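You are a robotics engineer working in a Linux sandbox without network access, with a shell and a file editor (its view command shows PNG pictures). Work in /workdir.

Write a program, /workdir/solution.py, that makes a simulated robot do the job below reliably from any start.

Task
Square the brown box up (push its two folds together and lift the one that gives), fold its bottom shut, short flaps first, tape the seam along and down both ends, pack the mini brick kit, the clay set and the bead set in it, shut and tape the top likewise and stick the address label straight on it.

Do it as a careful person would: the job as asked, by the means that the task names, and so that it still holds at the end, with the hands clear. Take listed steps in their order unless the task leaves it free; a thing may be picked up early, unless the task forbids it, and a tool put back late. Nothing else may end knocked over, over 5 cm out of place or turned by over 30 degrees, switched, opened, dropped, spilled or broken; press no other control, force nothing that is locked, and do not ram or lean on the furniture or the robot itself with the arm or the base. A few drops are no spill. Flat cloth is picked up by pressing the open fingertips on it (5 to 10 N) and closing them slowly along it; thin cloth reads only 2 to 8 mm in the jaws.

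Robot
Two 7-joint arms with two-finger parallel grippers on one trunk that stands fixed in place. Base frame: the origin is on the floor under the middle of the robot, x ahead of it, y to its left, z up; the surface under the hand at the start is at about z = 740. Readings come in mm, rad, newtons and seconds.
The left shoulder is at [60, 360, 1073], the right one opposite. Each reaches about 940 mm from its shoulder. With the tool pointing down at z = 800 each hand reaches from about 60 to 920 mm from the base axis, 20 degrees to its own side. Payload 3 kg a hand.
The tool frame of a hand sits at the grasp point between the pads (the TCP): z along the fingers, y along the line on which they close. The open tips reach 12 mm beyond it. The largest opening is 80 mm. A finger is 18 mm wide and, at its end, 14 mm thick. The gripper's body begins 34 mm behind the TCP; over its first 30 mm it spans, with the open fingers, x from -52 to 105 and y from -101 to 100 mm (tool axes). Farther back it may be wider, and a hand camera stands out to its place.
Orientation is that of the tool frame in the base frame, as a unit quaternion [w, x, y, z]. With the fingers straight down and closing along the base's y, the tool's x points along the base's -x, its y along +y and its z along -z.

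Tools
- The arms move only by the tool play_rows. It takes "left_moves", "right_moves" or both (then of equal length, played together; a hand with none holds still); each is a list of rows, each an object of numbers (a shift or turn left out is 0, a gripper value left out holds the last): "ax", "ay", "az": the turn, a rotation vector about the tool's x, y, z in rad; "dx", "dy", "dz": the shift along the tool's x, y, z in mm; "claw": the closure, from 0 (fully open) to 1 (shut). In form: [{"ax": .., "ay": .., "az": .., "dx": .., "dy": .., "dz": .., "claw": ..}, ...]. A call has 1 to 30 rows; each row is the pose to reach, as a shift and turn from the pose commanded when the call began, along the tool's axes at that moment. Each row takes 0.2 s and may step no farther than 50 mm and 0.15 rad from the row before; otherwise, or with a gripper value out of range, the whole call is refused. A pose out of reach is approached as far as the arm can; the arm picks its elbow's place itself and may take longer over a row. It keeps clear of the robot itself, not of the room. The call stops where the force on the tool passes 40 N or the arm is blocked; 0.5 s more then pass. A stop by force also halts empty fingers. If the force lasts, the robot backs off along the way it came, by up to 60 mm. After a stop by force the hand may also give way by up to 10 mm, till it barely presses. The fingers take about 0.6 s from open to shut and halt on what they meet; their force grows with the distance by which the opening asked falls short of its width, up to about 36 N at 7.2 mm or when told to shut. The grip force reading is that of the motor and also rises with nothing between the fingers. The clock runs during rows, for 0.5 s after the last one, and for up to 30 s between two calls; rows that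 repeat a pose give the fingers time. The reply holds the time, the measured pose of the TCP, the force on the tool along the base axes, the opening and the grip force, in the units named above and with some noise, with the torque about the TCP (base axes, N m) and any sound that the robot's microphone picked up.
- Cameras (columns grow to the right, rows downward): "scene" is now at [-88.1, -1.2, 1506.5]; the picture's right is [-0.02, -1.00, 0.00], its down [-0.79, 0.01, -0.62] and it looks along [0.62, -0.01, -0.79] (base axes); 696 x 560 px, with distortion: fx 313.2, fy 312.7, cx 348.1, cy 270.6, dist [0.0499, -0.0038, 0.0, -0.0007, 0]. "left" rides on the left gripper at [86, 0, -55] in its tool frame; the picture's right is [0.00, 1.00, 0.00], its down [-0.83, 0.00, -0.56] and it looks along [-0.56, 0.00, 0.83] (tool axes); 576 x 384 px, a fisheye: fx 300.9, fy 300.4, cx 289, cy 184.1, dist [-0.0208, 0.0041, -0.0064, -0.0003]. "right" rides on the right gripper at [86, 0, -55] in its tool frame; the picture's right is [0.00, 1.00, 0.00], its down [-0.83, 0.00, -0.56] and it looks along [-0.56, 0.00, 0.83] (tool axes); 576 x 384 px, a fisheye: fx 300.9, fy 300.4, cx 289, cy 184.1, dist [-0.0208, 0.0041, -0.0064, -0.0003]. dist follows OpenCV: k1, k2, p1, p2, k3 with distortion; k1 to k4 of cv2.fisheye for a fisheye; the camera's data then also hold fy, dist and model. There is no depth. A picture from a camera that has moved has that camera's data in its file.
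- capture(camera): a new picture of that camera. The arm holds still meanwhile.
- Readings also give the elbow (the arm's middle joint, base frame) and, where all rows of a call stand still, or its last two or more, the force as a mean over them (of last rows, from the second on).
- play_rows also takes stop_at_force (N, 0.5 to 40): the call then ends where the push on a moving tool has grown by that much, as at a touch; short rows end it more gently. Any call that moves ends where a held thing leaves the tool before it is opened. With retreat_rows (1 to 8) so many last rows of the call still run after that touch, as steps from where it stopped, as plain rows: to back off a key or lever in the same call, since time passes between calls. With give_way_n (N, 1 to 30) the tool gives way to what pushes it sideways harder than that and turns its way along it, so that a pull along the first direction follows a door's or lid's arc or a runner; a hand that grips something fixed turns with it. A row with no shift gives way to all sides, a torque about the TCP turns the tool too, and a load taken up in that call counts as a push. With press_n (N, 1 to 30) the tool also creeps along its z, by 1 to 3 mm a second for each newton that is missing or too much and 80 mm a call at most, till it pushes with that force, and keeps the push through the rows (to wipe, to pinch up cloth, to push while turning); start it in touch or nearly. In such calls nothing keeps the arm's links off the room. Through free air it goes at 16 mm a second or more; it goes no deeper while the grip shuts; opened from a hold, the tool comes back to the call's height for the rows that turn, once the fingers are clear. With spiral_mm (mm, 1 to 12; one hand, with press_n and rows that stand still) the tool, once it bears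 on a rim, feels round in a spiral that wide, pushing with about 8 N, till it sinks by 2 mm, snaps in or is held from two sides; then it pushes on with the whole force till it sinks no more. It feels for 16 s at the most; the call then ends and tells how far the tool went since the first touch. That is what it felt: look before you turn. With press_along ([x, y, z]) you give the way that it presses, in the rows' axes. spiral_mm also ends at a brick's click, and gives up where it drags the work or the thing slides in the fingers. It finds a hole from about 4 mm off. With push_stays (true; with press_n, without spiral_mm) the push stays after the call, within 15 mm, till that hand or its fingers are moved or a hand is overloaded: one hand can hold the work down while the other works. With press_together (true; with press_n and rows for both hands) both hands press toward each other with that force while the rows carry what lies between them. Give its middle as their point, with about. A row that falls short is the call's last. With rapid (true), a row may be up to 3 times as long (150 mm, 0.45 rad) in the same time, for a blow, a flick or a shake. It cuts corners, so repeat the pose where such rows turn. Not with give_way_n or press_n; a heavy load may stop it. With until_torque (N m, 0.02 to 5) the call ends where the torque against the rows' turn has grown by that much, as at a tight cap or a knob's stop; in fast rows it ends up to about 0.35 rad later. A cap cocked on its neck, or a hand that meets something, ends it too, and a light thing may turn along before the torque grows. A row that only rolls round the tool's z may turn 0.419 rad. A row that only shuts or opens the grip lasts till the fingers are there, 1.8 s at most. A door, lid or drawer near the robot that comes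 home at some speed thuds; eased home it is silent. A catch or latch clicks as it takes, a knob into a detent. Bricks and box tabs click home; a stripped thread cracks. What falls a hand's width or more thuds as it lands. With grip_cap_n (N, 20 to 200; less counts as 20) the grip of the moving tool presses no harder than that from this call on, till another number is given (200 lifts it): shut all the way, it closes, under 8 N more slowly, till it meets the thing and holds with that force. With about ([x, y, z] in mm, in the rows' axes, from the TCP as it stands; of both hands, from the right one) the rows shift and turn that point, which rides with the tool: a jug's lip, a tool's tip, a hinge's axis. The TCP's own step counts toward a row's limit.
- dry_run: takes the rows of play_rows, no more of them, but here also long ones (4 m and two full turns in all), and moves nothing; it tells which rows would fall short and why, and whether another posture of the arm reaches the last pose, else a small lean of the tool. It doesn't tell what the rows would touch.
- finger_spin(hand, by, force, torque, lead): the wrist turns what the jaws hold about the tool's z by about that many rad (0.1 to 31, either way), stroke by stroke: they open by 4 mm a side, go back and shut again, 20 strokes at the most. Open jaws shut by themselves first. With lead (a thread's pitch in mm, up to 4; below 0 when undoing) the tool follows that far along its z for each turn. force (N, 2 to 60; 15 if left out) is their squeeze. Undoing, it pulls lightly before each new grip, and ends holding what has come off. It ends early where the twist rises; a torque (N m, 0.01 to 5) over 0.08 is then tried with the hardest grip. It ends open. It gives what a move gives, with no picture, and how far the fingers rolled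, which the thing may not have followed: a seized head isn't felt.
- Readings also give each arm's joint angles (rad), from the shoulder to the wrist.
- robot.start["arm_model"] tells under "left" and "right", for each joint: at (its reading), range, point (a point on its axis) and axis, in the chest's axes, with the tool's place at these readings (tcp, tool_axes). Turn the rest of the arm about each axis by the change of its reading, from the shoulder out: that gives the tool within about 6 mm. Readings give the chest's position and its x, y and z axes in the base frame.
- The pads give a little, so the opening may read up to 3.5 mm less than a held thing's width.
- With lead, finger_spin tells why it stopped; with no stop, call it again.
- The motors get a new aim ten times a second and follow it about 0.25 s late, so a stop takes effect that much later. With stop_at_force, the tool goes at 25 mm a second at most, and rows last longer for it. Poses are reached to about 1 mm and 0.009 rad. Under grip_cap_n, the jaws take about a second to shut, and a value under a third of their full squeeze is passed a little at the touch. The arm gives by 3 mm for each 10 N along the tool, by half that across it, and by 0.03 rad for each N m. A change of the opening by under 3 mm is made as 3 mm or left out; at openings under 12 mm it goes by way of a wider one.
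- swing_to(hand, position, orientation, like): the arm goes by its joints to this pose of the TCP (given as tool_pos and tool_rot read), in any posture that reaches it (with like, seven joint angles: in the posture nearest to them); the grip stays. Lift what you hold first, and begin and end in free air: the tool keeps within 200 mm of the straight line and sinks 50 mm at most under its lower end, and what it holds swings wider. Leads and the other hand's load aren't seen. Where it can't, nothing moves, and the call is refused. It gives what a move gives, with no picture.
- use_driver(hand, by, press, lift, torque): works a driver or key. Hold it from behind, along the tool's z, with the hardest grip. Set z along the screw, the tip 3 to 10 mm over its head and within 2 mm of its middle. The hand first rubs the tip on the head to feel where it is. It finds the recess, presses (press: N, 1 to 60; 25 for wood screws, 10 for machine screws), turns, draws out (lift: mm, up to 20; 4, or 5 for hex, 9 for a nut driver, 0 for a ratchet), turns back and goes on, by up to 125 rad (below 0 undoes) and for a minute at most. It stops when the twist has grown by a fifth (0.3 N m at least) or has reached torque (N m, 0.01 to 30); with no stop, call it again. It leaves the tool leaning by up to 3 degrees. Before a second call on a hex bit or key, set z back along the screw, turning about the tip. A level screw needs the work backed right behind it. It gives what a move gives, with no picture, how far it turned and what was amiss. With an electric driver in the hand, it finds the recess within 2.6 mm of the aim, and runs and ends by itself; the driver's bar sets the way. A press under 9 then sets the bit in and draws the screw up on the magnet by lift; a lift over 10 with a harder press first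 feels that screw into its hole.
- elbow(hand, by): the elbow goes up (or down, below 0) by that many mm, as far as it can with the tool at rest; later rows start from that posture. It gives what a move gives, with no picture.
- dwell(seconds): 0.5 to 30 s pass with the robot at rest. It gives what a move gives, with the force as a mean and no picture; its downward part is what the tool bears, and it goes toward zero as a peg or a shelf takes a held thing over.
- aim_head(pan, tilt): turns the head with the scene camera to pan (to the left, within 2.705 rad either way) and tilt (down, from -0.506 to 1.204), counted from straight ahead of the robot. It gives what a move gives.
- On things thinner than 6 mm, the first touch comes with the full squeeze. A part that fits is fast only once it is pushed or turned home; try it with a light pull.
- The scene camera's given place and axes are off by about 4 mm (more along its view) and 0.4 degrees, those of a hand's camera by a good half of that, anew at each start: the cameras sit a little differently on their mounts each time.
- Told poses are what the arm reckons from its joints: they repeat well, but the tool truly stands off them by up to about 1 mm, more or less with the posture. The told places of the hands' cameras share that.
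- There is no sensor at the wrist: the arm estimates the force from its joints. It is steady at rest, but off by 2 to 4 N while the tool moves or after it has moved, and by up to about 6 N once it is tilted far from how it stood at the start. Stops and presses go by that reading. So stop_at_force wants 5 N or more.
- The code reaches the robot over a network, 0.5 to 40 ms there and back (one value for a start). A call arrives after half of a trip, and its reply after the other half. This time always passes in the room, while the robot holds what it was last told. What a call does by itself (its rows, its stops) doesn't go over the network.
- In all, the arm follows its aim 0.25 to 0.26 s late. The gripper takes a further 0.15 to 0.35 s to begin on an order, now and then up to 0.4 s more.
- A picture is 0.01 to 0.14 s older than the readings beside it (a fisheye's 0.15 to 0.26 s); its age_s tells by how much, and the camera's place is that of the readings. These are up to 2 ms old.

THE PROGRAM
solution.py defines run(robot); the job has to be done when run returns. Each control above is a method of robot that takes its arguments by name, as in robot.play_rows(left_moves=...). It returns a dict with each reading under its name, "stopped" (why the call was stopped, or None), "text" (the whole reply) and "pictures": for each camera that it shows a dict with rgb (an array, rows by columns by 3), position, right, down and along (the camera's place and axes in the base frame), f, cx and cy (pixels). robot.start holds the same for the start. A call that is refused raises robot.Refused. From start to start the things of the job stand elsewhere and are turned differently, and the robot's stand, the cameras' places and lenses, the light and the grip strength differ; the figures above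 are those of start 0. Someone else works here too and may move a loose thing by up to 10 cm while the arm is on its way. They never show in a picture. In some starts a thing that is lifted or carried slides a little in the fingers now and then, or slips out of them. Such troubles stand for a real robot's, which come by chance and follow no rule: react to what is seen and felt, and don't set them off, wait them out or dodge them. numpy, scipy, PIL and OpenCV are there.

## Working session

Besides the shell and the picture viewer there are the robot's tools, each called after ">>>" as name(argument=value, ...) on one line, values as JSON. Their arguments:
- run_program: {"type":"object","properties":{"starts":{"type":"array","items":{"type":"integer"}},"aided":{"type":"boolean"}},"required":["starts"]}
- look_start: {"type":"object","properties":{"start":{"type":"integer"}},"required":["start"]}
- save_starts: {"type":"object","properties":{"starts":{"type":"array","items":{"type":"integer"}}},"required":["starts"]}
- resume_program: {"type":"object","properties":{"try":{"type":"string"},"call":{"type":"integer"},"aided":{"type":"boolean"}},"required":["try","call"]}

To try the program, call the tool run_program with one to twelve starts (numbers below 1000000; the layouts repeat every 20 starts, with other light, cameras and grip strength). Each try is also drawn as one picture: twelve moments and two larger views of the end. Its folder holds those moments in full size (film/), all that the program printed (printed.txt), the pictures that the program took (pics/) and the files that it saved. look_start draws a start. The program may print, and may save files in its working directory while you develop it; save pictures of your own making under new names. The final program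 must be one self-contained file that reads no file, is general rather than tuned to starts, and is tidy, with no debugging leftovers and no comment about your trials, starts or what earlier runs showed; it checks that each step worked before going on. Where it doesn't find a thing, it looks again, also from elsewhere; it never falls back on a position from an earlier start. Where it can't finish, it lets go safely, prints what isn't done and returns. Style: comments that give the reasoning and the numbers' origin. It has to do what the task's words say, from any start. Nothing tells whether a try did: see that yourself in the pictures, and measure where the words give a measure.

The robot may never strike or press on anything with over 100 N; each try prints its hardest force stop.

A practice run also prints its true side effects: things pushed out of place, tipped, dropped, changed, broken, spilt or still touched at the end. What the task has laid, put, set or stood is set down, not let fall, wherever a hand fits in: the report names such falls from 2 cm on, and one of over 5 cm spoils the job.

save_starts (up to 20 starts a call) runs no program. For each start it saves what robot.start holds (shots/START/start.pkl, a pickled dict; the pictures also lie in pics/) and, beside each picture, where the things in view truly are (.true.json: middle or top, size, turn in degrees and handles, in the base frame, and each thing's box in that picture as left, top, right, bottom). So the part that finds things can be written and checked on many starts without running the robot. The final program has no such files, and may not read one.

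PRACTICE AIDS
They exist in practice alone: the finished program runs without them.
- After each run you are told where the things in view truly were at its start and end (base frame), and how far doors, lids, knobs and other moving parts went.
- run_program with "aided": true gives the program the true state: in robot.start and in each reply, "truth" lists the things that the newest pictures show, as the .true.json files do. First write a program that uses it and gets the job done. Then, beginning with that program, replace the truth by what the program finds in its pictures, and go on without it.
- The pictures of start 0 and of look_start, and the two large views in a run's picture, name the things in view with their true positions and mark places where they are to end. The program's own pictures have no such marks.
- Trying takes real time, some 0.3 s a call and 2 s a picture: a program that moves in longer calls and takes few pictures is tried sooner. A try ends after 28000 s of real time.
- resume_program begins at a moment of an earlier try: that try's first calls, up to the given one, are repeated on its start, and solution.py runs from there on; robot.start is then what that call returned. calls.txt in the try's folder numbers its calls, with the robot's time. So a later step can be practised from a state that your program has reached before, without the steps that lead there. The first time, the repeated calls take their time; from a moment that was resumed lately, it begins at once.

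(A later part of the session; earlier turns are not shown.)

```bash
cd /workdir; cat src/7_plan.py; sed -n 1,330p src/8_job.py
```

```text
# ---------------------------------------------------------------------------------- the plan
def sweep(paths, opening=60):
    """The points that the hands pass through on {hand: [pose, ...]}, as far as they are low enough to meet anything."""
    points = np.vstack([swept(path, hand_points(opening)) for path in paths.values()])
    return points[points[:, 2] < TABLE + 285]


class Planner:
    """Chooses where on the table each stage is done, by the room there and by what the arms can do."""

    ROOM = 5      # the least distance planned from anything; the cameras err by 2 to 3 mm
    EASY = 0.12   # rad from the joints' limits that is good enough

    def __init__(self, rig, edge, gun, fixed, loose):
        self.rig, self.edge, self.gun, self.fixed, self.loose = rig, edge, gun, fixed, loose

    def inside(self, point):
        """How far a point lies in from the table's near edge."""
        return (vec(point[0], point[1], TABLE) - self.edge[0]) @ self.edge[1]

    def ease(self, *stages):
        """The ease of the hardest of these paths; the rest are not played once one is hopeless."""
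        worst = 0.5
        for paths in stages:
            worst = min(worst, max((ease for ease, _ in self.rig.choices(paths)), default=-1))
            if worst < 0:
                break
        return worst

    def pick(self, options, points, stages):
        """The first option that has room and is easy, else the easiest.  Those with sets in the way come later."""
        fixed, loose = Obstacles(self.fixed), Obstacles(self.loose)

        def roomy():
            later = []
            for rank, option in enumerate(options):
                while later and later[0][0] < rank - 40:
                    yield later.pop(0)[1]
                swept_points = points(option)
                if swept_points[:, 2].min() > TABLE - 3 and fixed.room(swept_points) > self.ROOM:
                    if loose.room(swept_points) > self.ROOM:
                        yield option
                    else:
                        later.append((rank, option))
            yield from (option for _, option in later)

        best = (0.0, None)
        for tried, option in enumerate(itertools.islice(roomy(), 90)):
            best = max(best, (self.ease(*stages(option)), option), key=lambda pair: pair[0])
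            if best[0] >= (self.EASY if tried < 14 else self.EASY / 2):
                break
        if best[1] is None:
            raise Trouble("there is no place on the table where the arms can do the next step")
        return best[1]

    @staticmethod
    def slide_points(place, goal):
        return np.vstack([edge_points(placed([FLAT], place + (goal - place) * share)) for share in (0.3, 0.6, 1)])

    @staticmethod
    def flat_points(place):
        box = opened(place)
        return np.vstack([sweep(opening_up(place), 48), sweep({"right": overfold(box)}, 48), edge_points(placed([FLAT], place)),
                          sweep(both(Carry(box, box.moved(box.place, 180), -20).arrive()), 30)])

    def flat_place(self, place):
        """Where the box can be squared: where it lies, or the shortest slide away."""
        shifts = sorted(itertools.product(range(-75, 76, 15), range(-90, 91, 15), range(-32, 33, 8)),
                        key=lambda s: math.hypot(s[0], s[1], 3 * s[2]))
        fixed = Obstacles(self.fixed)
        places = (place + shift for shift in shifts if not any(shift)
                  or self.inside(place + shift) > 110 and fixed.room(self.slide_points(place, place + shift)) > 3)
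        return self.pick(places, self.flat_points, lambda p: [opening_up(p), {"right": overfold(opened(p))}])

    def work_stages(self, box):
        """The hands' paths for shutting and taping a box where it stands."""
        box = box.with_flaps(0, -87 * (box.tilt == 0))
        stages = [taping(box, self.gun.place, near_way(box)), long_flaps(box), both(short_flaps(box, SHORT_TRACK))]
        return stages + [both(splay(box)), scooping(box)] * box.splayed

    def work_points(self, box):
        tape, *others = self.work_stages(box)
        splayed = box.with_flaps(0, -87 * (box.tilt == 0)).parts()
        return np.vstack([sweep({"left": tape["left"], "right": tape["right"][-11:]}), *map(sweep, others),
                          edge_points(splayed[:1] + splayed[5:])])

    @staticmethod
    def carry_points(carry):
        goal = edge_points(carry.goal.parts())
        return np.vstack([sweep(carry.whole(), 30), goal[goal[:, 2] > TABLE]])

    def places(self, best, xs, ys, yaws):
        """Places on a grid, the nearest to `best` first; the box's seam has to be well over the table."""
        grid = [vec(*place) for place in itertools.product(xs, ys, yaws) if self.inside(place) > 88]
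        return sorted(grid, key=lambda place: norm((place - best) * (1, 0.5, 4)))

    def work_places(self):
        """The right arm gets its wrist round the gun only near the robot, with the box turned toward it."""
        return self.places((430, -180, 68), range(400, 501, 10), range(-300, -59, 30), (54, 61, 68, 75))

    def to_bottom_work(self, box):
        """The carry that stands the lying box on its top flaps, where its bottom can be shut and taped."""
        def points(carry):
            return np.vstack([self.carry_points(carry), self.work_points(carry.goal), sweep(both(back(carry).arrive()), 30)])

        def back(carry):
            return Carry(carry.goal, carry.goal.moved(carry.goal.place, 90), 65)

        return self.pick((Carry(box, box.moved(place, 180), roll) for place in self.work_places() for roll in (-25, -10)), points,
                         lambda carry: [both(back(carry).arrive()), carry.whole(), *self.work_stages(carry.goal)])

    def to_side(self, box):
        """The carry that lays it down again, squarely before the robot, where the next grip is easy."""
        def onward(carry):
            return Carry(carry.goal, carry.goal.moved(carry.goal.place, 0), 65)

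        places = self.places((490, -170, 90), range(380, 581, 20), range(-320, -59, 20), (80, 90, 100, 110))
        return self.pick((Carry(box, box.moved(place, 90), 65) for place in places if self.inside(place) > 115),
                         lambda carry: np.vstack([self.carry_points(carry), self.carry_points(onward(carry))]),
                         lambda carry: [carry.whole(), onward(carry).whole()])

    def to_upright(self, box):
        places = [box.place] + self.places(box.place, range(380, 581, 20), range(-320, -59, 20), (80, 90, 100, 110))
        return self.pick((Carry(box, box.moved(place, 0), roll) for place in places for roll in (65, 75)),
                         self.carry_points, lambda carry: [carry.whole()])

    def top_work(self, box):
        """Where the upright box can be packed, shut and taped."""
        return self.pick((box.moved(place) for place in self.work_places()), self.work_points, self.work_stages)

    def aside(self, thing, points):
        """The nearest place for a set that is clear of the points, with room for the fingers beside it."""
        others = Obstacles([other for other in self.fixed + self.loose if other is not thing])
        leftmost = max(other.place[1] for other in self.fixed + self.loose) + 40  # the table is known to reach so far
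        spare = Thing(thing.name, thing.colour, thing.shape)
        for shift in sorted(itertools.product(range(-240, 241, 20), range(-240, 241, 20), (0, -30, 30, -60, 60, 90)), key=norm):
            spare.place = thing.place + shift
            block = edge_points(placed(thing.shape, spare.place), 15)
            if min(map(self.inside, block)) > 0 and spare.place[1] < leftmost and others.room(block) > 12 \
                    and Obstacles([spare]).room(points) > 18 \
                    and any(others.room(swept([grasp_at(spare.place, grasp)], hand_points(76))) > 5 for grasp in set_grasps(thing)):
                return spare.place
        raise Trouble(f"there is no room to set the {thing.name} aside")


# ---------------------------------------------------------------------------------- the job
GIVE = 0.62  # mm by which the two hands together give way to each newton between them


class Job:
    """The steps of the task.  Each looks again before it touches, and checks what it has done."""

    def __init__(self, robot):
        self.rig = Rig(robot)
        self.flat = FlatBox()
        self.sets = [set_of(name) for name in SETS]  # those that are not packed yet
        self.gun = Thing("tape gun", "red", GUN_RED, GUN_BODY)
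        self.label, self.leaflet = Label(), Leaflet()
        self.box = self.edge = None
        self.unloaded = {}  # each hand's force reading in free air
        self.held = {}      # for a hand that holds something: the pose in which it took that off the table

    @property
    def fixed(self):
        return [thing for thing in (self.gun, self.label, self.leaflet) if thing.place is not None]

    @property
    def plan(self):
        return Planner(self.rig, self.edge, self.gun, self.fixed, self.sets)

    # ------------------------------------------------------------------------------ looking
    def home(self, *hands, shift=(0, 0, 0)):
        self.rig.enter({hand: [shifted(HOME[hand], shift)] for hand in hands or HANDS}, claw=0)

    def search(self, things):
        """Looks for the things from above, and from other places till they are all found.  Gives the last views."""
        for shift in ((0, 0, 0), (-90, 70, 40), (90, -70, 40), (60, 130, 0), (-60, -130, 0)):
            self.home(shift=shift)
            views = self.rig.look("scene", *HANDS)
            things = [thing for thing in things if not thing.find(views)]
            if not set(things) - {self.leaflet}:
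                return views
        raise Trouble(f"the {things[0].name} was not found")

    def survey(self):
        """Finds everything.  The far scene camera errs by up to 20 mm, so it is first made to agree with the hands'."""
        self.rig.call("aim_head", pan=-0.25, tilt=0.95)
        scene, *near = self.search([self.flat])
        places = [self.flat.place for views in ([scene], near) if self.flat.find(views)]
        if len(places) == 2:
            self.rig.shifts["scene"] = self.rig.shifts.get("scene", 0.0) + (places[1] - places[0]) * (1, 1, 0)
        self.edge = table_edge(self.search([self.flat, *self.sets, self.gun, self.label, self.leaflet])[0])

    def still_there(self, thing, *cameras):
        """Looks from close by.  Tells whether the thing is near enough to where it was for the hands to go on."""
        before = thing.place
        if not thing.find(self.rig.look(*cameras)):
            self.search([thing])
            return False
        return norm((thing.place - before)[:2]) < 15 and abs(wrap(thing.place[2] - before[2])) < 8

    def see_box(self, before=None, loose=5.0):
        """Measures the box from above, with a hand's camera on either side of it.  `before` is what to expect."""
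        before = before or self.box
        for shift in ((0, 0, 0), (-60, 50, 50), (60, -50, 50)):
            self.rig.enter({hand: [shifted(vantage(before.place, hand), shift)] for hand in HANDS}, claw=0)
            views = self.rig.look("scene", *HANDS)
            box, match = before.refit(views, loose=loose)
            for dx, dy in sorted(itertools.product(range(-100, 101, 50), repeat=2), key=norm)[1:]:
                if match > 0.6:
                    break
                box, match = max((box, match), before.moved(before.place + (dx, dy, 0)).refit(views, 30, loose),
                                 key=lambda pair: pair[1])
            if match > 0.5:
                self.box = box
                return
        raise Trouble("the box does not stand as it should")

    def box_stayed(self):
        """A look from where the hands are.  That sees too little to measure by, but shows if the box was moved."""
        box, match = self.box.refit(self.rig.look("scene", *HANDS), 15)
        return match > 0.4 and norm((box.place - self.box.place) * (1, 1, 2)) < 14

    # ------------------------------------------------------------------------------ the sets
    def take(self, thing, onward):
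        """Picks a set up with the hand that can also follow onward(grasp).  Gives the hand and its grasp."""
        width = SETS[thing.name][2]
        for _ in range(5):
            others = Obstacles([other for other in self.sets + self.fixed if other is not thing])
            options = []
            for hand, grasp in itertools.product(HANDS, set_grasps(thing)):
                pose = grasp_at(thing.place, grasp)
                path = [pose, raised(pose, 1010), *onward(grasp)]
                paths = alone(hand, path + [self.rig.overhead(hand, path[-1])])
                room = others.room(swept([pose], hand_points(width + 14)))
                options.append((min(self.plan.ease(paths), 0.3) + min(room - 4, 0) / 10, hand, grasp, paths))
            _, hand, grasp, paths = max(options, key=lambda option: option[0])
            self.rig.enter(paths, claw=0)
            self.rig.go({hand: shifted(grasp_at(thing.place, grasp), Z * 75)})
            if not self.still_there(thing, "scene", hand):
                continue
            pose = grasp_at(thing.place, grasp)
            with contextlib.suppress(Stopped):
                self.rig.go({hand: shifted(pose, Z * 25)}, claw=1 - (width + 14) / 80)
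                self.rig.go({hand: pose}, 10)
                self.rig.grip(hand, 1, 20)  # the full grip can crush a card carton
                self.rig.go({hand: shifted(pose, Z * 30)}, 10)
                if abs(self.rig.opening(hand) - width) < 6:
                    self.held[hand] = pose
                    return hand, grasp
                if self.rig.opening(hand) > 8:
                    self.rig.go({hand: pose}, 10)
                    self.let_go(hand, 14)
            self.rig.go({hand: shifted(pose, Z * 75)})
            self.search([thing])
        raise Trouble(f"the {thing.name} could not be picked up")

    def let_go(self, hand, room):
        """Opens the fingers by `room` mm."""
        self.rig.grip(hand, max(0, 1 - (self.rig.opening(hand) + room) / 80))
        self.held.pop(hand, None)

    def check_grip(self, hand, thing):
        """Fingers that have lost their load shut all the way."""
        if self.rig.opening(hand) < 8:
            del self.held[hand]
            raise Trouble(f"the {thing.name} slipped out of the fingers")

    def set_down(self, hand, pose, room, over):
        """Carries what a hand holds at the height `over`, and lets go when the table bears it."""
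        rig = self.rig
        way = [raised(rig.aim[hand], over), raised(pose, max(over, rig.aim[hand][0][2])), shifted(pose, Z * 15)]
        if rig.choices({hand: way}, staying=[hand])[0][0] < 0.03:
            way = [raised(pose, over), way[-1]]
            rig.enter({hand: way})
        rig.move({hand: way}, 35)
        rig.feel(lambda height: {hand: shifted(pose, Z * height)}, lambda: rig.force(hand)[2], 5, np.arange(6, -5, -2.0))
        self.let_go(hand, room)
        rig.go({hand: shifted(pose, Z * 100)}, 30)

    def make_room(self, points):
        """Sets aside the sets that lie among the points."""
        for thing in self.sets:
            if Obstacles([thing]).room(points) < Planner.ROOM:
                place = self.plan.aside(thing, np.vstack([points, self.box_points()]))
                hand, grasp = self.take(thing, lambda grasp: [grasp_at(place, grasp)])
                self.set_down(hand, grasp_at(place, grasp), 14, 875)
                thing.place = place

    def box_points(self):
        return edge_points(self.box.parts() if self.box else placed(self.flat.shape, self.flat.place), 20)

    def splay(self):
        rig = self.rig
        self.approach(lambda: both(splay(self.box)), 0.5)
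        poses = splay(self.box)
        rig.move(both(poses[:3]), 25)
        rig.move(both(poses[3:]), 7)
        self.box = self.box.with_flaps(0, -87)

    def pack_set(self):
        rig, thing = self.rig, self.sets[0]

        def lowered(grasp, height):
            """The hand over the box, turned whichever way round is nearer to how it picks the set up."""
            return min((into_box(self.box, thing.name, end, height) for end in (1, -1)),
                       key=lambda pose: round(-pose[1][:, 0] @ grasp_at(thing.place, grasp)[1][:, 0], 1))

        hand, grasp = self.take(thing, lambda grasp: [lowered(grasp, 190), lowered(grasp, 0)])

        def over(height):
            return {hand: lowered(grasp, height)}

        rig.move({hand: [raised(rig.aim[hand], 1010), raised(over(0)[hand], 1010)]}, 35)
        rig.go(over(75), 25)
        self.check_grip(hand, thing)
        rig.go(over(12), 15)
        rig.feel(over, lambda: rig.force(hand)[2], 5, np.arange(9, -7, -2.0))
        self.let_go(hand, 9)
        rig.go(over(110), 25)
        if not self.box.holds(thing, rig.look(hand)):
            raise Trouble(f"the {thing.name} is not seen in the box")
        self.sets.remove(thing)
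        self.see_box()

    # ------------------------------------------------------------------------------ squaring
    def slide(self, goal):
        """Slides the flat box under the fingertips of both hands."""
        rig, place = self.rig, self.flat.place
        rig.enter(both([on_flat(place, 100), on_flat(place, 0), on_flat(goal, 0)]), claw=0.2)
        rig.go(on_flat(place, 100))
        if not self.still_there(self.flat, "scene", *HANDS):
            return
        place = self.flat.place
        rig.go(on_flat(place, 12), 30)
        height = rig.feel(lambda height: on_flat(place, height), lambda: min(rig.force(hand)[2] for hand in HANDS),
                          7, np.arange(6, -9, -1.5))
        if height is not None:
            rig.move(both([on_flat(place + (goal - place) * share, height) for share in (0.25, 0.5, 0.75, 1)]), 8)
            self.flat.place = goal
        rig.go(on_flat(self.flat.place, 100), 25)
        self.still_there(self.flat, "scene", *HANDS)

    def reach_folds(self):
        """Brings the hands over the two folds, after making room for them."""
        for _ in range(6):
            place = self.plan.flat_place(self.flat.place)
            self.make_room(np.vstack([Planner.flat_points(place), Planner.slide_points(self.flat.place, place)]))
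            if norm(place - self.flat.place) > 1:
                self.slide(place)
                continue
            self.rig.enter(opening_up(place), claw=0.4)
            self.rig.go(folds(place, squeeze=-16, height=100))
            if self.still_there(self.flat, "scene", *HANDS):
                return
        raise Trouble("there is no room to square the box")

    def squeeze(self, u):
        """The force with which the hands press toward each other."""
        return (self.rig.force("left") - self.rig.force("right")) @ u / 2

    def open_up(self):
        """Pushes the folds together and lifts the right one, till the box stands open."""
        rig, place = self.rig, self.flat.place
        u, level = heading(place[2]), 0.0

        def hands(angle, overlap, height=0.0):
            return folds(place, angle, overlap, level + height)

        # The crease is only 3.5 mm over the table, so the table's own height is felt first.
        rig.move(both([hands(FLAT_ANGLE, -20, height) for height in (25, 6)]), 25)
        rig.feel(lambda height: {"left": hands(FLAT_ANGLE, -20, height)["left"]}, lambda: rig.force("left")[2], 5,
                 np.arange(2.5, -6, -1.5))
        level = rig.pose("left")[0][2] + 0.8 - hands(FLAT_ANGLE, -20)["left"][0][2]
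        for force in (24, 30, 33):
            rig.go(hands(FLAT_ANGLE, -16), 3)
            free = self.squeeze(u)
            overlap = rig.feel(lambda overlap: hands(FLAT_ANGLE, overlap), lambda: self.squeeze(u), 8, np.arange(-2, 21, 3.0))
            if overlap is None:
                raise Trouble("the hands did not meet the box's folds")
            touch = overlap - GIVE * (self.squeeze(u) - free)
            rig.go(hands(7, touch + GIVE * 10), 6)
            rig.go(hands(7, touch + GIVE * force), 4)  # the walls part at 13 to 24 N
            rig.move(both([hands(14, touch + GIVE * 17), hands(21, touch + GIVE * 10)]), 7)
            # A box that has only tilted is 6 mm longer than one that has opened, which adds 10 N.
            if self.squeeze(u) - free < 15:
                break
            rig.move(both([hands(7, touch + 3), hands(FLAT_ANGLE, touch + 3, 2)]), 8)
        else:
            raise Trouble("the box's folds did not give")
        rig.move(both([hands(angle, touch + np.interp(angle, (21, 45), (6, 1.5))) for angle in range(25, 91, 5)]), 10)

    def set_creases(self):
        """Shears the box well past square, so that its creases spring back to square and no farther."""
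        rig, box = self.rig, opened(self.flat.place)
        rig.go({"right": overfold(box, -8)[0]}, 8)
        sunk = rig.feel(lambda sunk: {"right": overfold(box, sunk)[0]}, lambda: rig.force("right")[2], 8, np.arange(-4, 19, 2.0))
        away = shifted(rig.aim["left"], box.u * 30 + Z * 15)
        rig.move({"left": [away, shifted(away, box.u * 80 + Z * 255)]}, 35)
        rig.move({"right": overfold(box, sunk or 0)}, 7)
        rig.call("dwell", seconds=6)
        way = overfold(box)
        rig.move({"right": way[::-1]}, 9)
        rig.move({"right": [shifted(way[0], Z * 10 - box.u * 12), shifted(way[0], Z * 130 - box.u * 30)]}, 25)
        self.see_box(box)

    # ------------------------------------------------------------------------------ turning the box
    def approach(self, paths, claw, prepare=tuple):
        """Brings the hands to the start of paths(), and again if the box is then seen to have been moved.

        prepare() may put hands over that start beforehand, in postures of its choice; it gives their names.
        """
        for last in (False, True):
            planned = paths()
            self.make_room(sweep(planned))
            staying = prepare()
            self.rig.enter(planned, claw, [hand for hand in HANDS if hand not in staying], staying)
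            self.rig.go({hand: path[0] for hand, path in planned.items()})
            if last or self.box_stayed():
                return
            self.see_box()

    def carry(self, planned):
        """Takes the box by its end walls and sets it down as planned."""
        rig = self.rig

        def way():
            return Carry(self.box, planned.goal, planned.roll)

        self.make_room(Planner.carry_points(planned))
        self.approach(lambda: way().whole(), Carry.CLAW)
        carry = way()
        rig.move(both(carry.arrive()), 25)
        gap = rig.feel(lambda gap: carry.hands(0, gap), lambda: self.squeeze(carry.box.u), 8, np.arange(4, -12, -1.5))
        if gap is None:
            raise Trouble("the hands did not meet the box's ends")
        rig.go(carry.hands(0, gap, height=carry.LIFT), 20)
        rig.move(both(carry.travel(gap)), 25)
        rise = rig.feel(lambda rise: carry.hands(1, gap, rise), lambda: sum(rig.force(hand)[2] for hand in HANDS), 6,
                        np.arange(6, -9, -2.0))
        rise = (rise or 0) + 1
        rig.move(both([carry.hands(1, 3, rise), carry.hands(1, 12, rise)]), 4)
        rig.move(both(carry.leave()[1:]), 30)
        self.box = self.box.moved(carry.goal.place, carry.goal.tilt)
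        self.see_box()

    def turn_bottom_up(self):
        self.carry(self.plan.to_bottom_work(self.box))

    def lay_down(self):
        self.carry(self.plan.to_side(self.box))

    def stand_up(self):
        self.carry(self.plan.to_upright(self.box))

    def bring_near(self):
        """Draws the upright box to its work place by one flap."""
        rig, goal = self.rig, self.plan.top_work(self.box)

        def way(hand, end):
            boxes = [self.box.moved(self.box.place + (goal.place - self.box.place) * share) for share in np.linspace(0, 1, 5)]
            return alone(hand, [pinch_flap(self.box, hand, end, 70)] + [pinch_flap(box, hand, end) for box in boxes])

        hand, end = max(itertools.product(HANDS, (1, -1)), key=lambda grip: self.plan.ease(way(*grip)))
        self.make_room(self.plan.work_points(goal))
        self.approach(lambda: way(hand, end), 0.3)
        path = way(hand, end)[hand]
        rig.move({hand: path[:2]}, 20)
        rig.grip(hand, 1)
        rig.move({hand: path[2:]}, 10)
        rig.grip(hand, 0.5)
        rig.go({hand: shifted(path[-1], Z * 70)}, 25)
        self.box = self.box.moved(goal.place)
        self.see_box()
```

```bash
cd /workdir; sed -n 331,700p src/8_job.py
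```

```text
    # ------------------------------------------------------------------------------ the flaps
    def fold_short_flaps(self):
        """Folds both short flaps in as far as there is room under them, so that they stay down."""
        rig, empty = self.rig, self.box.tilt == 180
        track = SHORT_TRACK + (DEEP_TRACK if empty else [(34, -16)])
        self.approach(lambda: both(short_flaps(self.box, track)), 0)
        poses = short_flaps(self.box, track)
        rig.move(both(poses[:2]), 25)
        rig.move(both(poses[2:]), 6)
        rig.call("dwell", seconds=1.5)
        rig.move(both(poses[:6:-1] + short_flaps(self.box, [(35, 0), (35, 60)])), 12)
        self.box.flaps[self.box.upper][:2] = 95 if empty else 67

    def hold_down(self, hand, pose, force, first=-3.0):
        """Lowers a hand toward pose(0) till it presses with that force.  It has to get there, within 5 mm."""
        rig, depth = self.rig, first
        while depth < 12:
            rig.go({hand: pose(depth)})
            missing = force - (rig.force(hand)[2] - self.unloaded[hand])
            if missing < 1.5:
                break
            depth += np.clip(0.25 * missing, 1, 2.5)  # the arm gives by about 0.25 mm a newton
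        if abs(rig.pose(hand)[0][2] - pose(0)[0][2]) > 5:
            raise Trouble("the flaps do not lie flat")
        return depth

    def unload(self, *hands):
        """Notes what the hands' force readings are in free air."""
        self.unloaded.update({hand: self.rig.force(hand)[2] for hand in hands})

    def press_far_flap(self):
        self.hold_down("right", lambda depth: far_flap(self.box, [(46, 14 - depth)])[0], 16, 6)

    def fold_long_flaps(self):
        self.see_box()
        if self.box.splayed:
            self.fold_splayed_flaps()
        else:
            self.fold_standing_flaps()

    def fold_standing_flaps(self):
        rig = self.rig

        def left_first():
            """The left arm keeps its posture till the tape is on, so it chooses first."""
            rig.untangle(["right"])
            rig.enter(taping(self.box, self.gun.place, near_way(self.box)), 0, hands=["left"])
            return ["left"]

        self.approach(lambda: long_flaps(self.box), {"left": 0, "right": 0.7}, left_first)
        way, count = long_flaps(self.box), len(LONG_TRACK)
        rig.move({hand: path[:2] for hand, path in way.items()}, 25)
        self.unload(*HANDS)
        rig.move({hand: path[2:count] for hand, path in way.items()}, 6)
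        self.press_far_flap()
        self.take_over(way["left"][count:])

    def fold_splayed_flaps(self):
        rig = self.rig

        def right_first():
            """The right arm keeps its posture while the left one folds the near flap, so it chooses first."""
            rig.enter(long_flaps(self.box), 0.7, hands=["right"])
            return ["right"]

        self.approach(lambda: scooping(self.box), {"left": 0, "right": 0.7}, right_first)
        box, way = self.box, scooping(self.box)
        rig.go({"left": way["left"][1]}, 8)
        rig.move({"right": way["right"][:3]}, 30)
        self.unload("right")
        rig.move({"right": way["right"][3:]}, 8)
        self.press_far_flap()
        rig.go({"left": over_short_flaps(box, 110)}, 20)
        way = near_way(box)
        rig.enter(taping(box, self.gun.place, way), 0, hands=["left"])
        rig.move({"left": way[:2]}, 30)
        self.unload("left")
        self.take_over(way[2:])

    def take_over(self, way):
        """The left hand brings the near flap down and takes the far one over from the right hand."""
        rig, box = self.rig, self.box
        rig.move({"left": way}, 8)
        depth = self.hold_down("left", lambda depth: near_flap(box, 90, depth), 15)
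        rig.go({"right": shifted(rig.aim["right"], Z * 45 + box.v * 25)}, 12)
        self.hold_down("left", lambda depth: near_flap(box, 90, depth), 19, depth)
        box.flaps[box.upper] = 90
        # The box may have crept meanwhile, and tape takes only within about 15 mm of the seam.
        rig.enter({"right": [shifted(vantage(box.place, "right"), (70, 110, 30))]}, 0.2)
        seen, match = box.refit(rig.look("scene", "right"), spread=6.0, loose=0.5)
        if match > 0.5:
            self.box = seen

    # ------------------------------------------------------------------------------ taping
    def fetch_gun(self):
        rig = self.rig
        for _ in range(5):
            rig.enter(taping(self.box, self.gun.place), 0.2, hands=["right"], staying=["left"])
            rig.go({"right": grasp_at(self.gun.place, (GUN_GRIP + Z * 110, lean(X)))})
            before = self.gun.place
            if not self.gun.find(rig.look("right")):
                rig.rise(["right"])
                self.gun.find(rig.look("right", "scene"))
                continue
            if norm(self.gun.place - before) > 15:
                continue
            pose = grasp_at(self.gun.place, GUN_GRASP)
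            rig.go({"right": shifted(pose, Z * 40)})
            rig.go({"right": pose}, 15)
            rig.grip("right", 1)
            if abs(rig.opening("right") - 22) < 4:
                self.held["right"] = pose
                return
            rig.grip("right", 0.2)
        raise Trouble("the tape gun could not be picked up")

    def roller(self, along, up, facing, pitch, depth):
        """The gun's roller on the point (along, up) of a face, the hand aimed `depth` mm past it.

        `facing` is the way the face looks: 0 toward +u, 90 up, 180 toward -u.
        """
        normal = self.box.u * cosd(facing) + Z * sind(facing)
        return {"right": shifted(gun_pose(self.box, along, up, pitch), normal * (ROLLER_RADIUS - depth))}

    def roller_push(self, facing):
        return (self.rig.force("right") - self.rest) @ (self.box.u * cosd(facing) + Z * sind(facing))

    def roll(self, stations, facing, start, force=7):
        """Feels for a face from the depth `start` on, then rolls through stations (along, up, pitch) with 7 N.

        The hand gives by 0.25 mm a newton, and by 1.1 mm more when the push is across the 190 mm long gun.
        """
        rig, depth = self.rig, start

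        def give(pitch):
            return 0.25 + 1.1 * cosd(pitch + facing - 80) ** 2

        along, up, pitch = stations[0]
        for _ in range(14):
            rig.go(self.roller(along, up, facing, pitch, depth), 9)
            if self.roller_push(facing) > 5.5:
                break
            depth += max(1.2, 2 * give(pitch))
        else:
            raise Trouble("the tape gun did not meet the box")
        touch = depth - give(pitch) * self.roller_push(facing)
        for along, up, pitch in stations:
            depth = touch + force * give(pitch)
            rig.go(self.roller(along, up, facing, pitch, depth), 9)
            touch += np.clip((force - self.roller_push(facing)) * give(pitch) * 0.5, -2, 1.2)
        return touch

    def start_tape(self):
        """Lays the tape up the first end and far enough along the seam to hold the flaps."""
        rig = self.rig
        rig.move({"right": taping(self.box, self.gun.place)["right"][2:4]}, 40)
        rig.move(both([self.roller(-HALF_LONG, -LEG, 0, 92, depth) for depth in (-30, -10)]), 25)
        self.check_grip("right", self.gun)
        self.rest = rig.force("right")
        touch = self.roll([(-HALF_LONG, up, 92) for up in np.linspace(-LEG, -4, 5)], 0, -6)
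        # Pressed round the corner, the roller would catch on the ends of the long flaps.
        rig.move(both([self.roller(-HALF_LONG, -3, 0, 92, touch)]
                      + [self.roller(touch - HALF_LONG, 0, facing, 92 - facing / 4, -1) for facing in (10, 35, 62, 90)]), 6)
        self.touch = self.roll([(along, 0, 68) for along in (-117, -110, -103, -96)], 90, -0.5, 10)

    def make_way(self):
        """The tape holds the flaps now, so the left hand moves off the seam and only keeps the box in place."""
        rig, box = self.rig, self.box
        rig.move({"left": [shifted(rig.aim["left"], Z * 16), beside_seam(box, 18), beside_seam(box, 8)]}, 12)
        self.unload("left")
        self.hold_down("left", lambda depth: beside_seam(box, -depth), 16)

    def finish_tape(self):
        rig = self.rig
        touch = self.roll([(along, 0, np.interp(along, (-96, 118), (68, 40))) for along in np.linspace(-96, 118, 13)],
                          90, self.touch + 2, 9)
        rig.move(both([self.roller(HALF_LONG, -touch, facing, 40 - (facing - 90) / 6, -depth)
                       for facing, depth in ((90, 0), (115, 1), (145, 3), (180, 4))] + [self.roller(HALF_LONG, -10, 180, 25, -4)]), 6)
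        self.rest, rig.sounds = rig.force("right"), ""
        self.touch = self.roll([(HALF_LONG, up, 25) for up in np.linspace(-10, -LEG, 5)], 180, -2)

    def cut_tape(self):
        """Tips the gun till its blade cuts.  Tape rips off the roll only while it takes, so that sound is the check."""
        rig, box = self.rig, self.box
        laid, rig.sounds = "rip" in rig.sounds, ""
        for pitch in range(30, 66, 5):
            rig.go(self.roller(HALF_LONG, -LEG, 180, pitch, self.touch + 4))
            if "snap" in rig.sounds or self.roller_push(180) > 12:
                break
        rig.go(self.roller(HALF_LONG, -LEG, 180, pitch, -40), 12)
        rig.go({"right": gun_pose(box, 180, 80, 55)}, 30)
        if not laid:
            raise Trouble("the tape did not take all the way")

    def return_gun(self):
        self.rig.go({"left": beside_seam(self.box, 60)}, 15)
        self.check_grip("right", self.gun)
        self.set_down("right", self.held["right"], 42, 900)

    # ------------------------------------------------------------------------------ the label
    def peel_label(self):
        """Takes the label off its feeder.  Gives the hand that holds it and the way round that hand is."""
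        rig = self.rig
        self.see_box()
        for _ in range(5):
            hand, side = max(itertools.product(HANDS, (1, -1)), key=lambda grip: (grip[0] == "left") * 0.01 + min(
                self.plan.ease(alone(grip[0], peeling(self.label.place, grip[1]))), 0.1))
            way = peeling(self.label.place, side)
            rig.enter(alone(hand, way), 0.6)
            rig.go({hand: way[0]})
            if not self.still_there(self.label, hand):
                continue
            way = peeling(self.label.place, side)
            rig.move({hand: way[:4]}, 12)
            rig.grip(hand, 1)
            rig.move({hand: way[4:7]}, 8)
            rig.move({hand: way[7:]}, 25)
            return hand, side
        raise Trouble("the label could not be taken off its feeder")

    def stick_label(self):
        rig = self.rig
        hand, side = self.peel_label()
        way = laying(self.box, hand, side)
        rig.enter(alone(hand, way))
        rig.move({hand: way[:2]}, 30)
        rig.move({hand: way[2:8]}, 6)
        rig.call("dwell", seconds=1)
        rig.grip(hand, 0.9)
        rig.move({hand: way[8:]}, 5)

    def press_label(self):
        """Dabs the label on all over with 10 N.  A stroke would drag the box along."""
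        rig, box = self.rig, self.box

        def way(hand, end):
            return alone(hand, [on_label(box, end, along, height) for along, height in ((0, 25), (-45, 0), (45, 0))])

        hand, end = max(itertools.product(HANDS, (1, -1)), key=lambda grip: self.plan.ease(way(*grip)))
        rig.enter(way(hand, end), 0.5)
        rig.move({hand: [on_label(box, end, 0, height) for height in (25, 6)]}, 25)
        self.unload(hand)
        depth = self.hold_down(hand, lambda depth: on_label(box, end, 0, -depth), 10)
        for claw, stops in ((0.5, (-24, -46, 24, 46)), (0.95, (38, 0, -38))):
            rig.go({hand: shifted(rig.aim[hand], Z * 10)}, 10)
            rig.grip(hand, claw)
            for along in stops:
                rig.move({hand: [raised(rig.aim[hand], box.top[2] + 20)]
                          + [on_label(box, end, along, height) for height in (8, -depth, -depth)]}, 12)
        rig.go({hand: shifted(rig.aim[hand], Z * 40)}, 20)

    def check_label(self):
        self.see_box()
        box = self.box
        stuck = Thing("address label", "white", [self.label.shape[0] + Z * (2 * HALF_HIGH - FEEDER_HEIGHT)])
        stuck.place = goal = vec(*label_middle(box)[:2], box.place[2])
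        if not stuck.find(self.rig.look("scene", *HANDS)) or norm((stuck.place - goal)[:2]) > 25:
            raise Trouble("the label is not seen in its place on the box")
        if abs(wrap(stuck.place[2] - goal[2], 180)) > 5:
            raise Trouble("the label is not straight")

    # ------------------------------------------------------------------------------ the whole
    def stages(self):
        """What has to be done, and the steps that do it.  A stage that fails is begun again."""
        tape = [self.fold_long_flaps, self.fetch_gun, self.start_tape, self.make_way, self.finish_tape,
                self.cut_tape, self.return_gun]
        return [("find the things", [self.survey]),
                ("square the box up", [self.reach_folds, self.open_up, self.set_creases]),
                ("turn its bottom up", [self.turn_bottom_up]),
                ("fold the bottom's short flaps", [self.fold_short_flaps]),
                ("shut and tape the bottom", tape),
                ("lay the box down", [self.lay_down]), ("stand it up", [self.stand_up]),
                ("draw it near", [self.bring_near]), ("open its top wide", [self.splay]),
                *[(f"pack the {name}", [self.pack_set]) for name in SETS],
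                ("fold the top's short flaps", [self.fold_short_flaps]),
                ("shut and tape the top", tape),
                ("stick the label on", [self.stick_label]),
                ("press the label on", [self.press_label, self.check_label])]

    def clear_hands(self):
        """Lifts the hands off the work, puts back what they hold and opens them."""
        rig = self.rig
        for hand in HANDS:
            with contextlib.suppress(Trouble, rig.robot.Refused):
                rig.go({hand: shifted(rig.pose(hand), Z * 30)}, 10)
                rig.rise([hand])
                if hand in self.held and rig.opening(hand) > 8:
                    self.set_down(hand, self.held[hand], 14, 900)
                self.let_go(hand, 80)

    def look_again(self):
        """After a failure nothing is taken to be where it was."""
        self.search([*self.sets, self.gun] + [self.flat] * (self.box is None))
        if self.box:
            self.see_box(loose=25)

    def work(self):
        stages = self.stages()
        for done, (what, steps) in enumerate(stages):
            for attempt in range(3):
                try:
                    if attempt:
                        self.look_again()
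                    for step in steps:
                        step()
                    break
                except (Trouble, self.rig.robot.Refused) as trouble:
                    print(f"Could not {what}: {trouble}.")
                    self.clear_hands()
            else:
                print("Not done: " + "; ".join(what for what, _ in stages[done:]) + ".")
                return
        print("The box is packed, taped and labelled.")


def run(robot):
    Job(robot).work()
```

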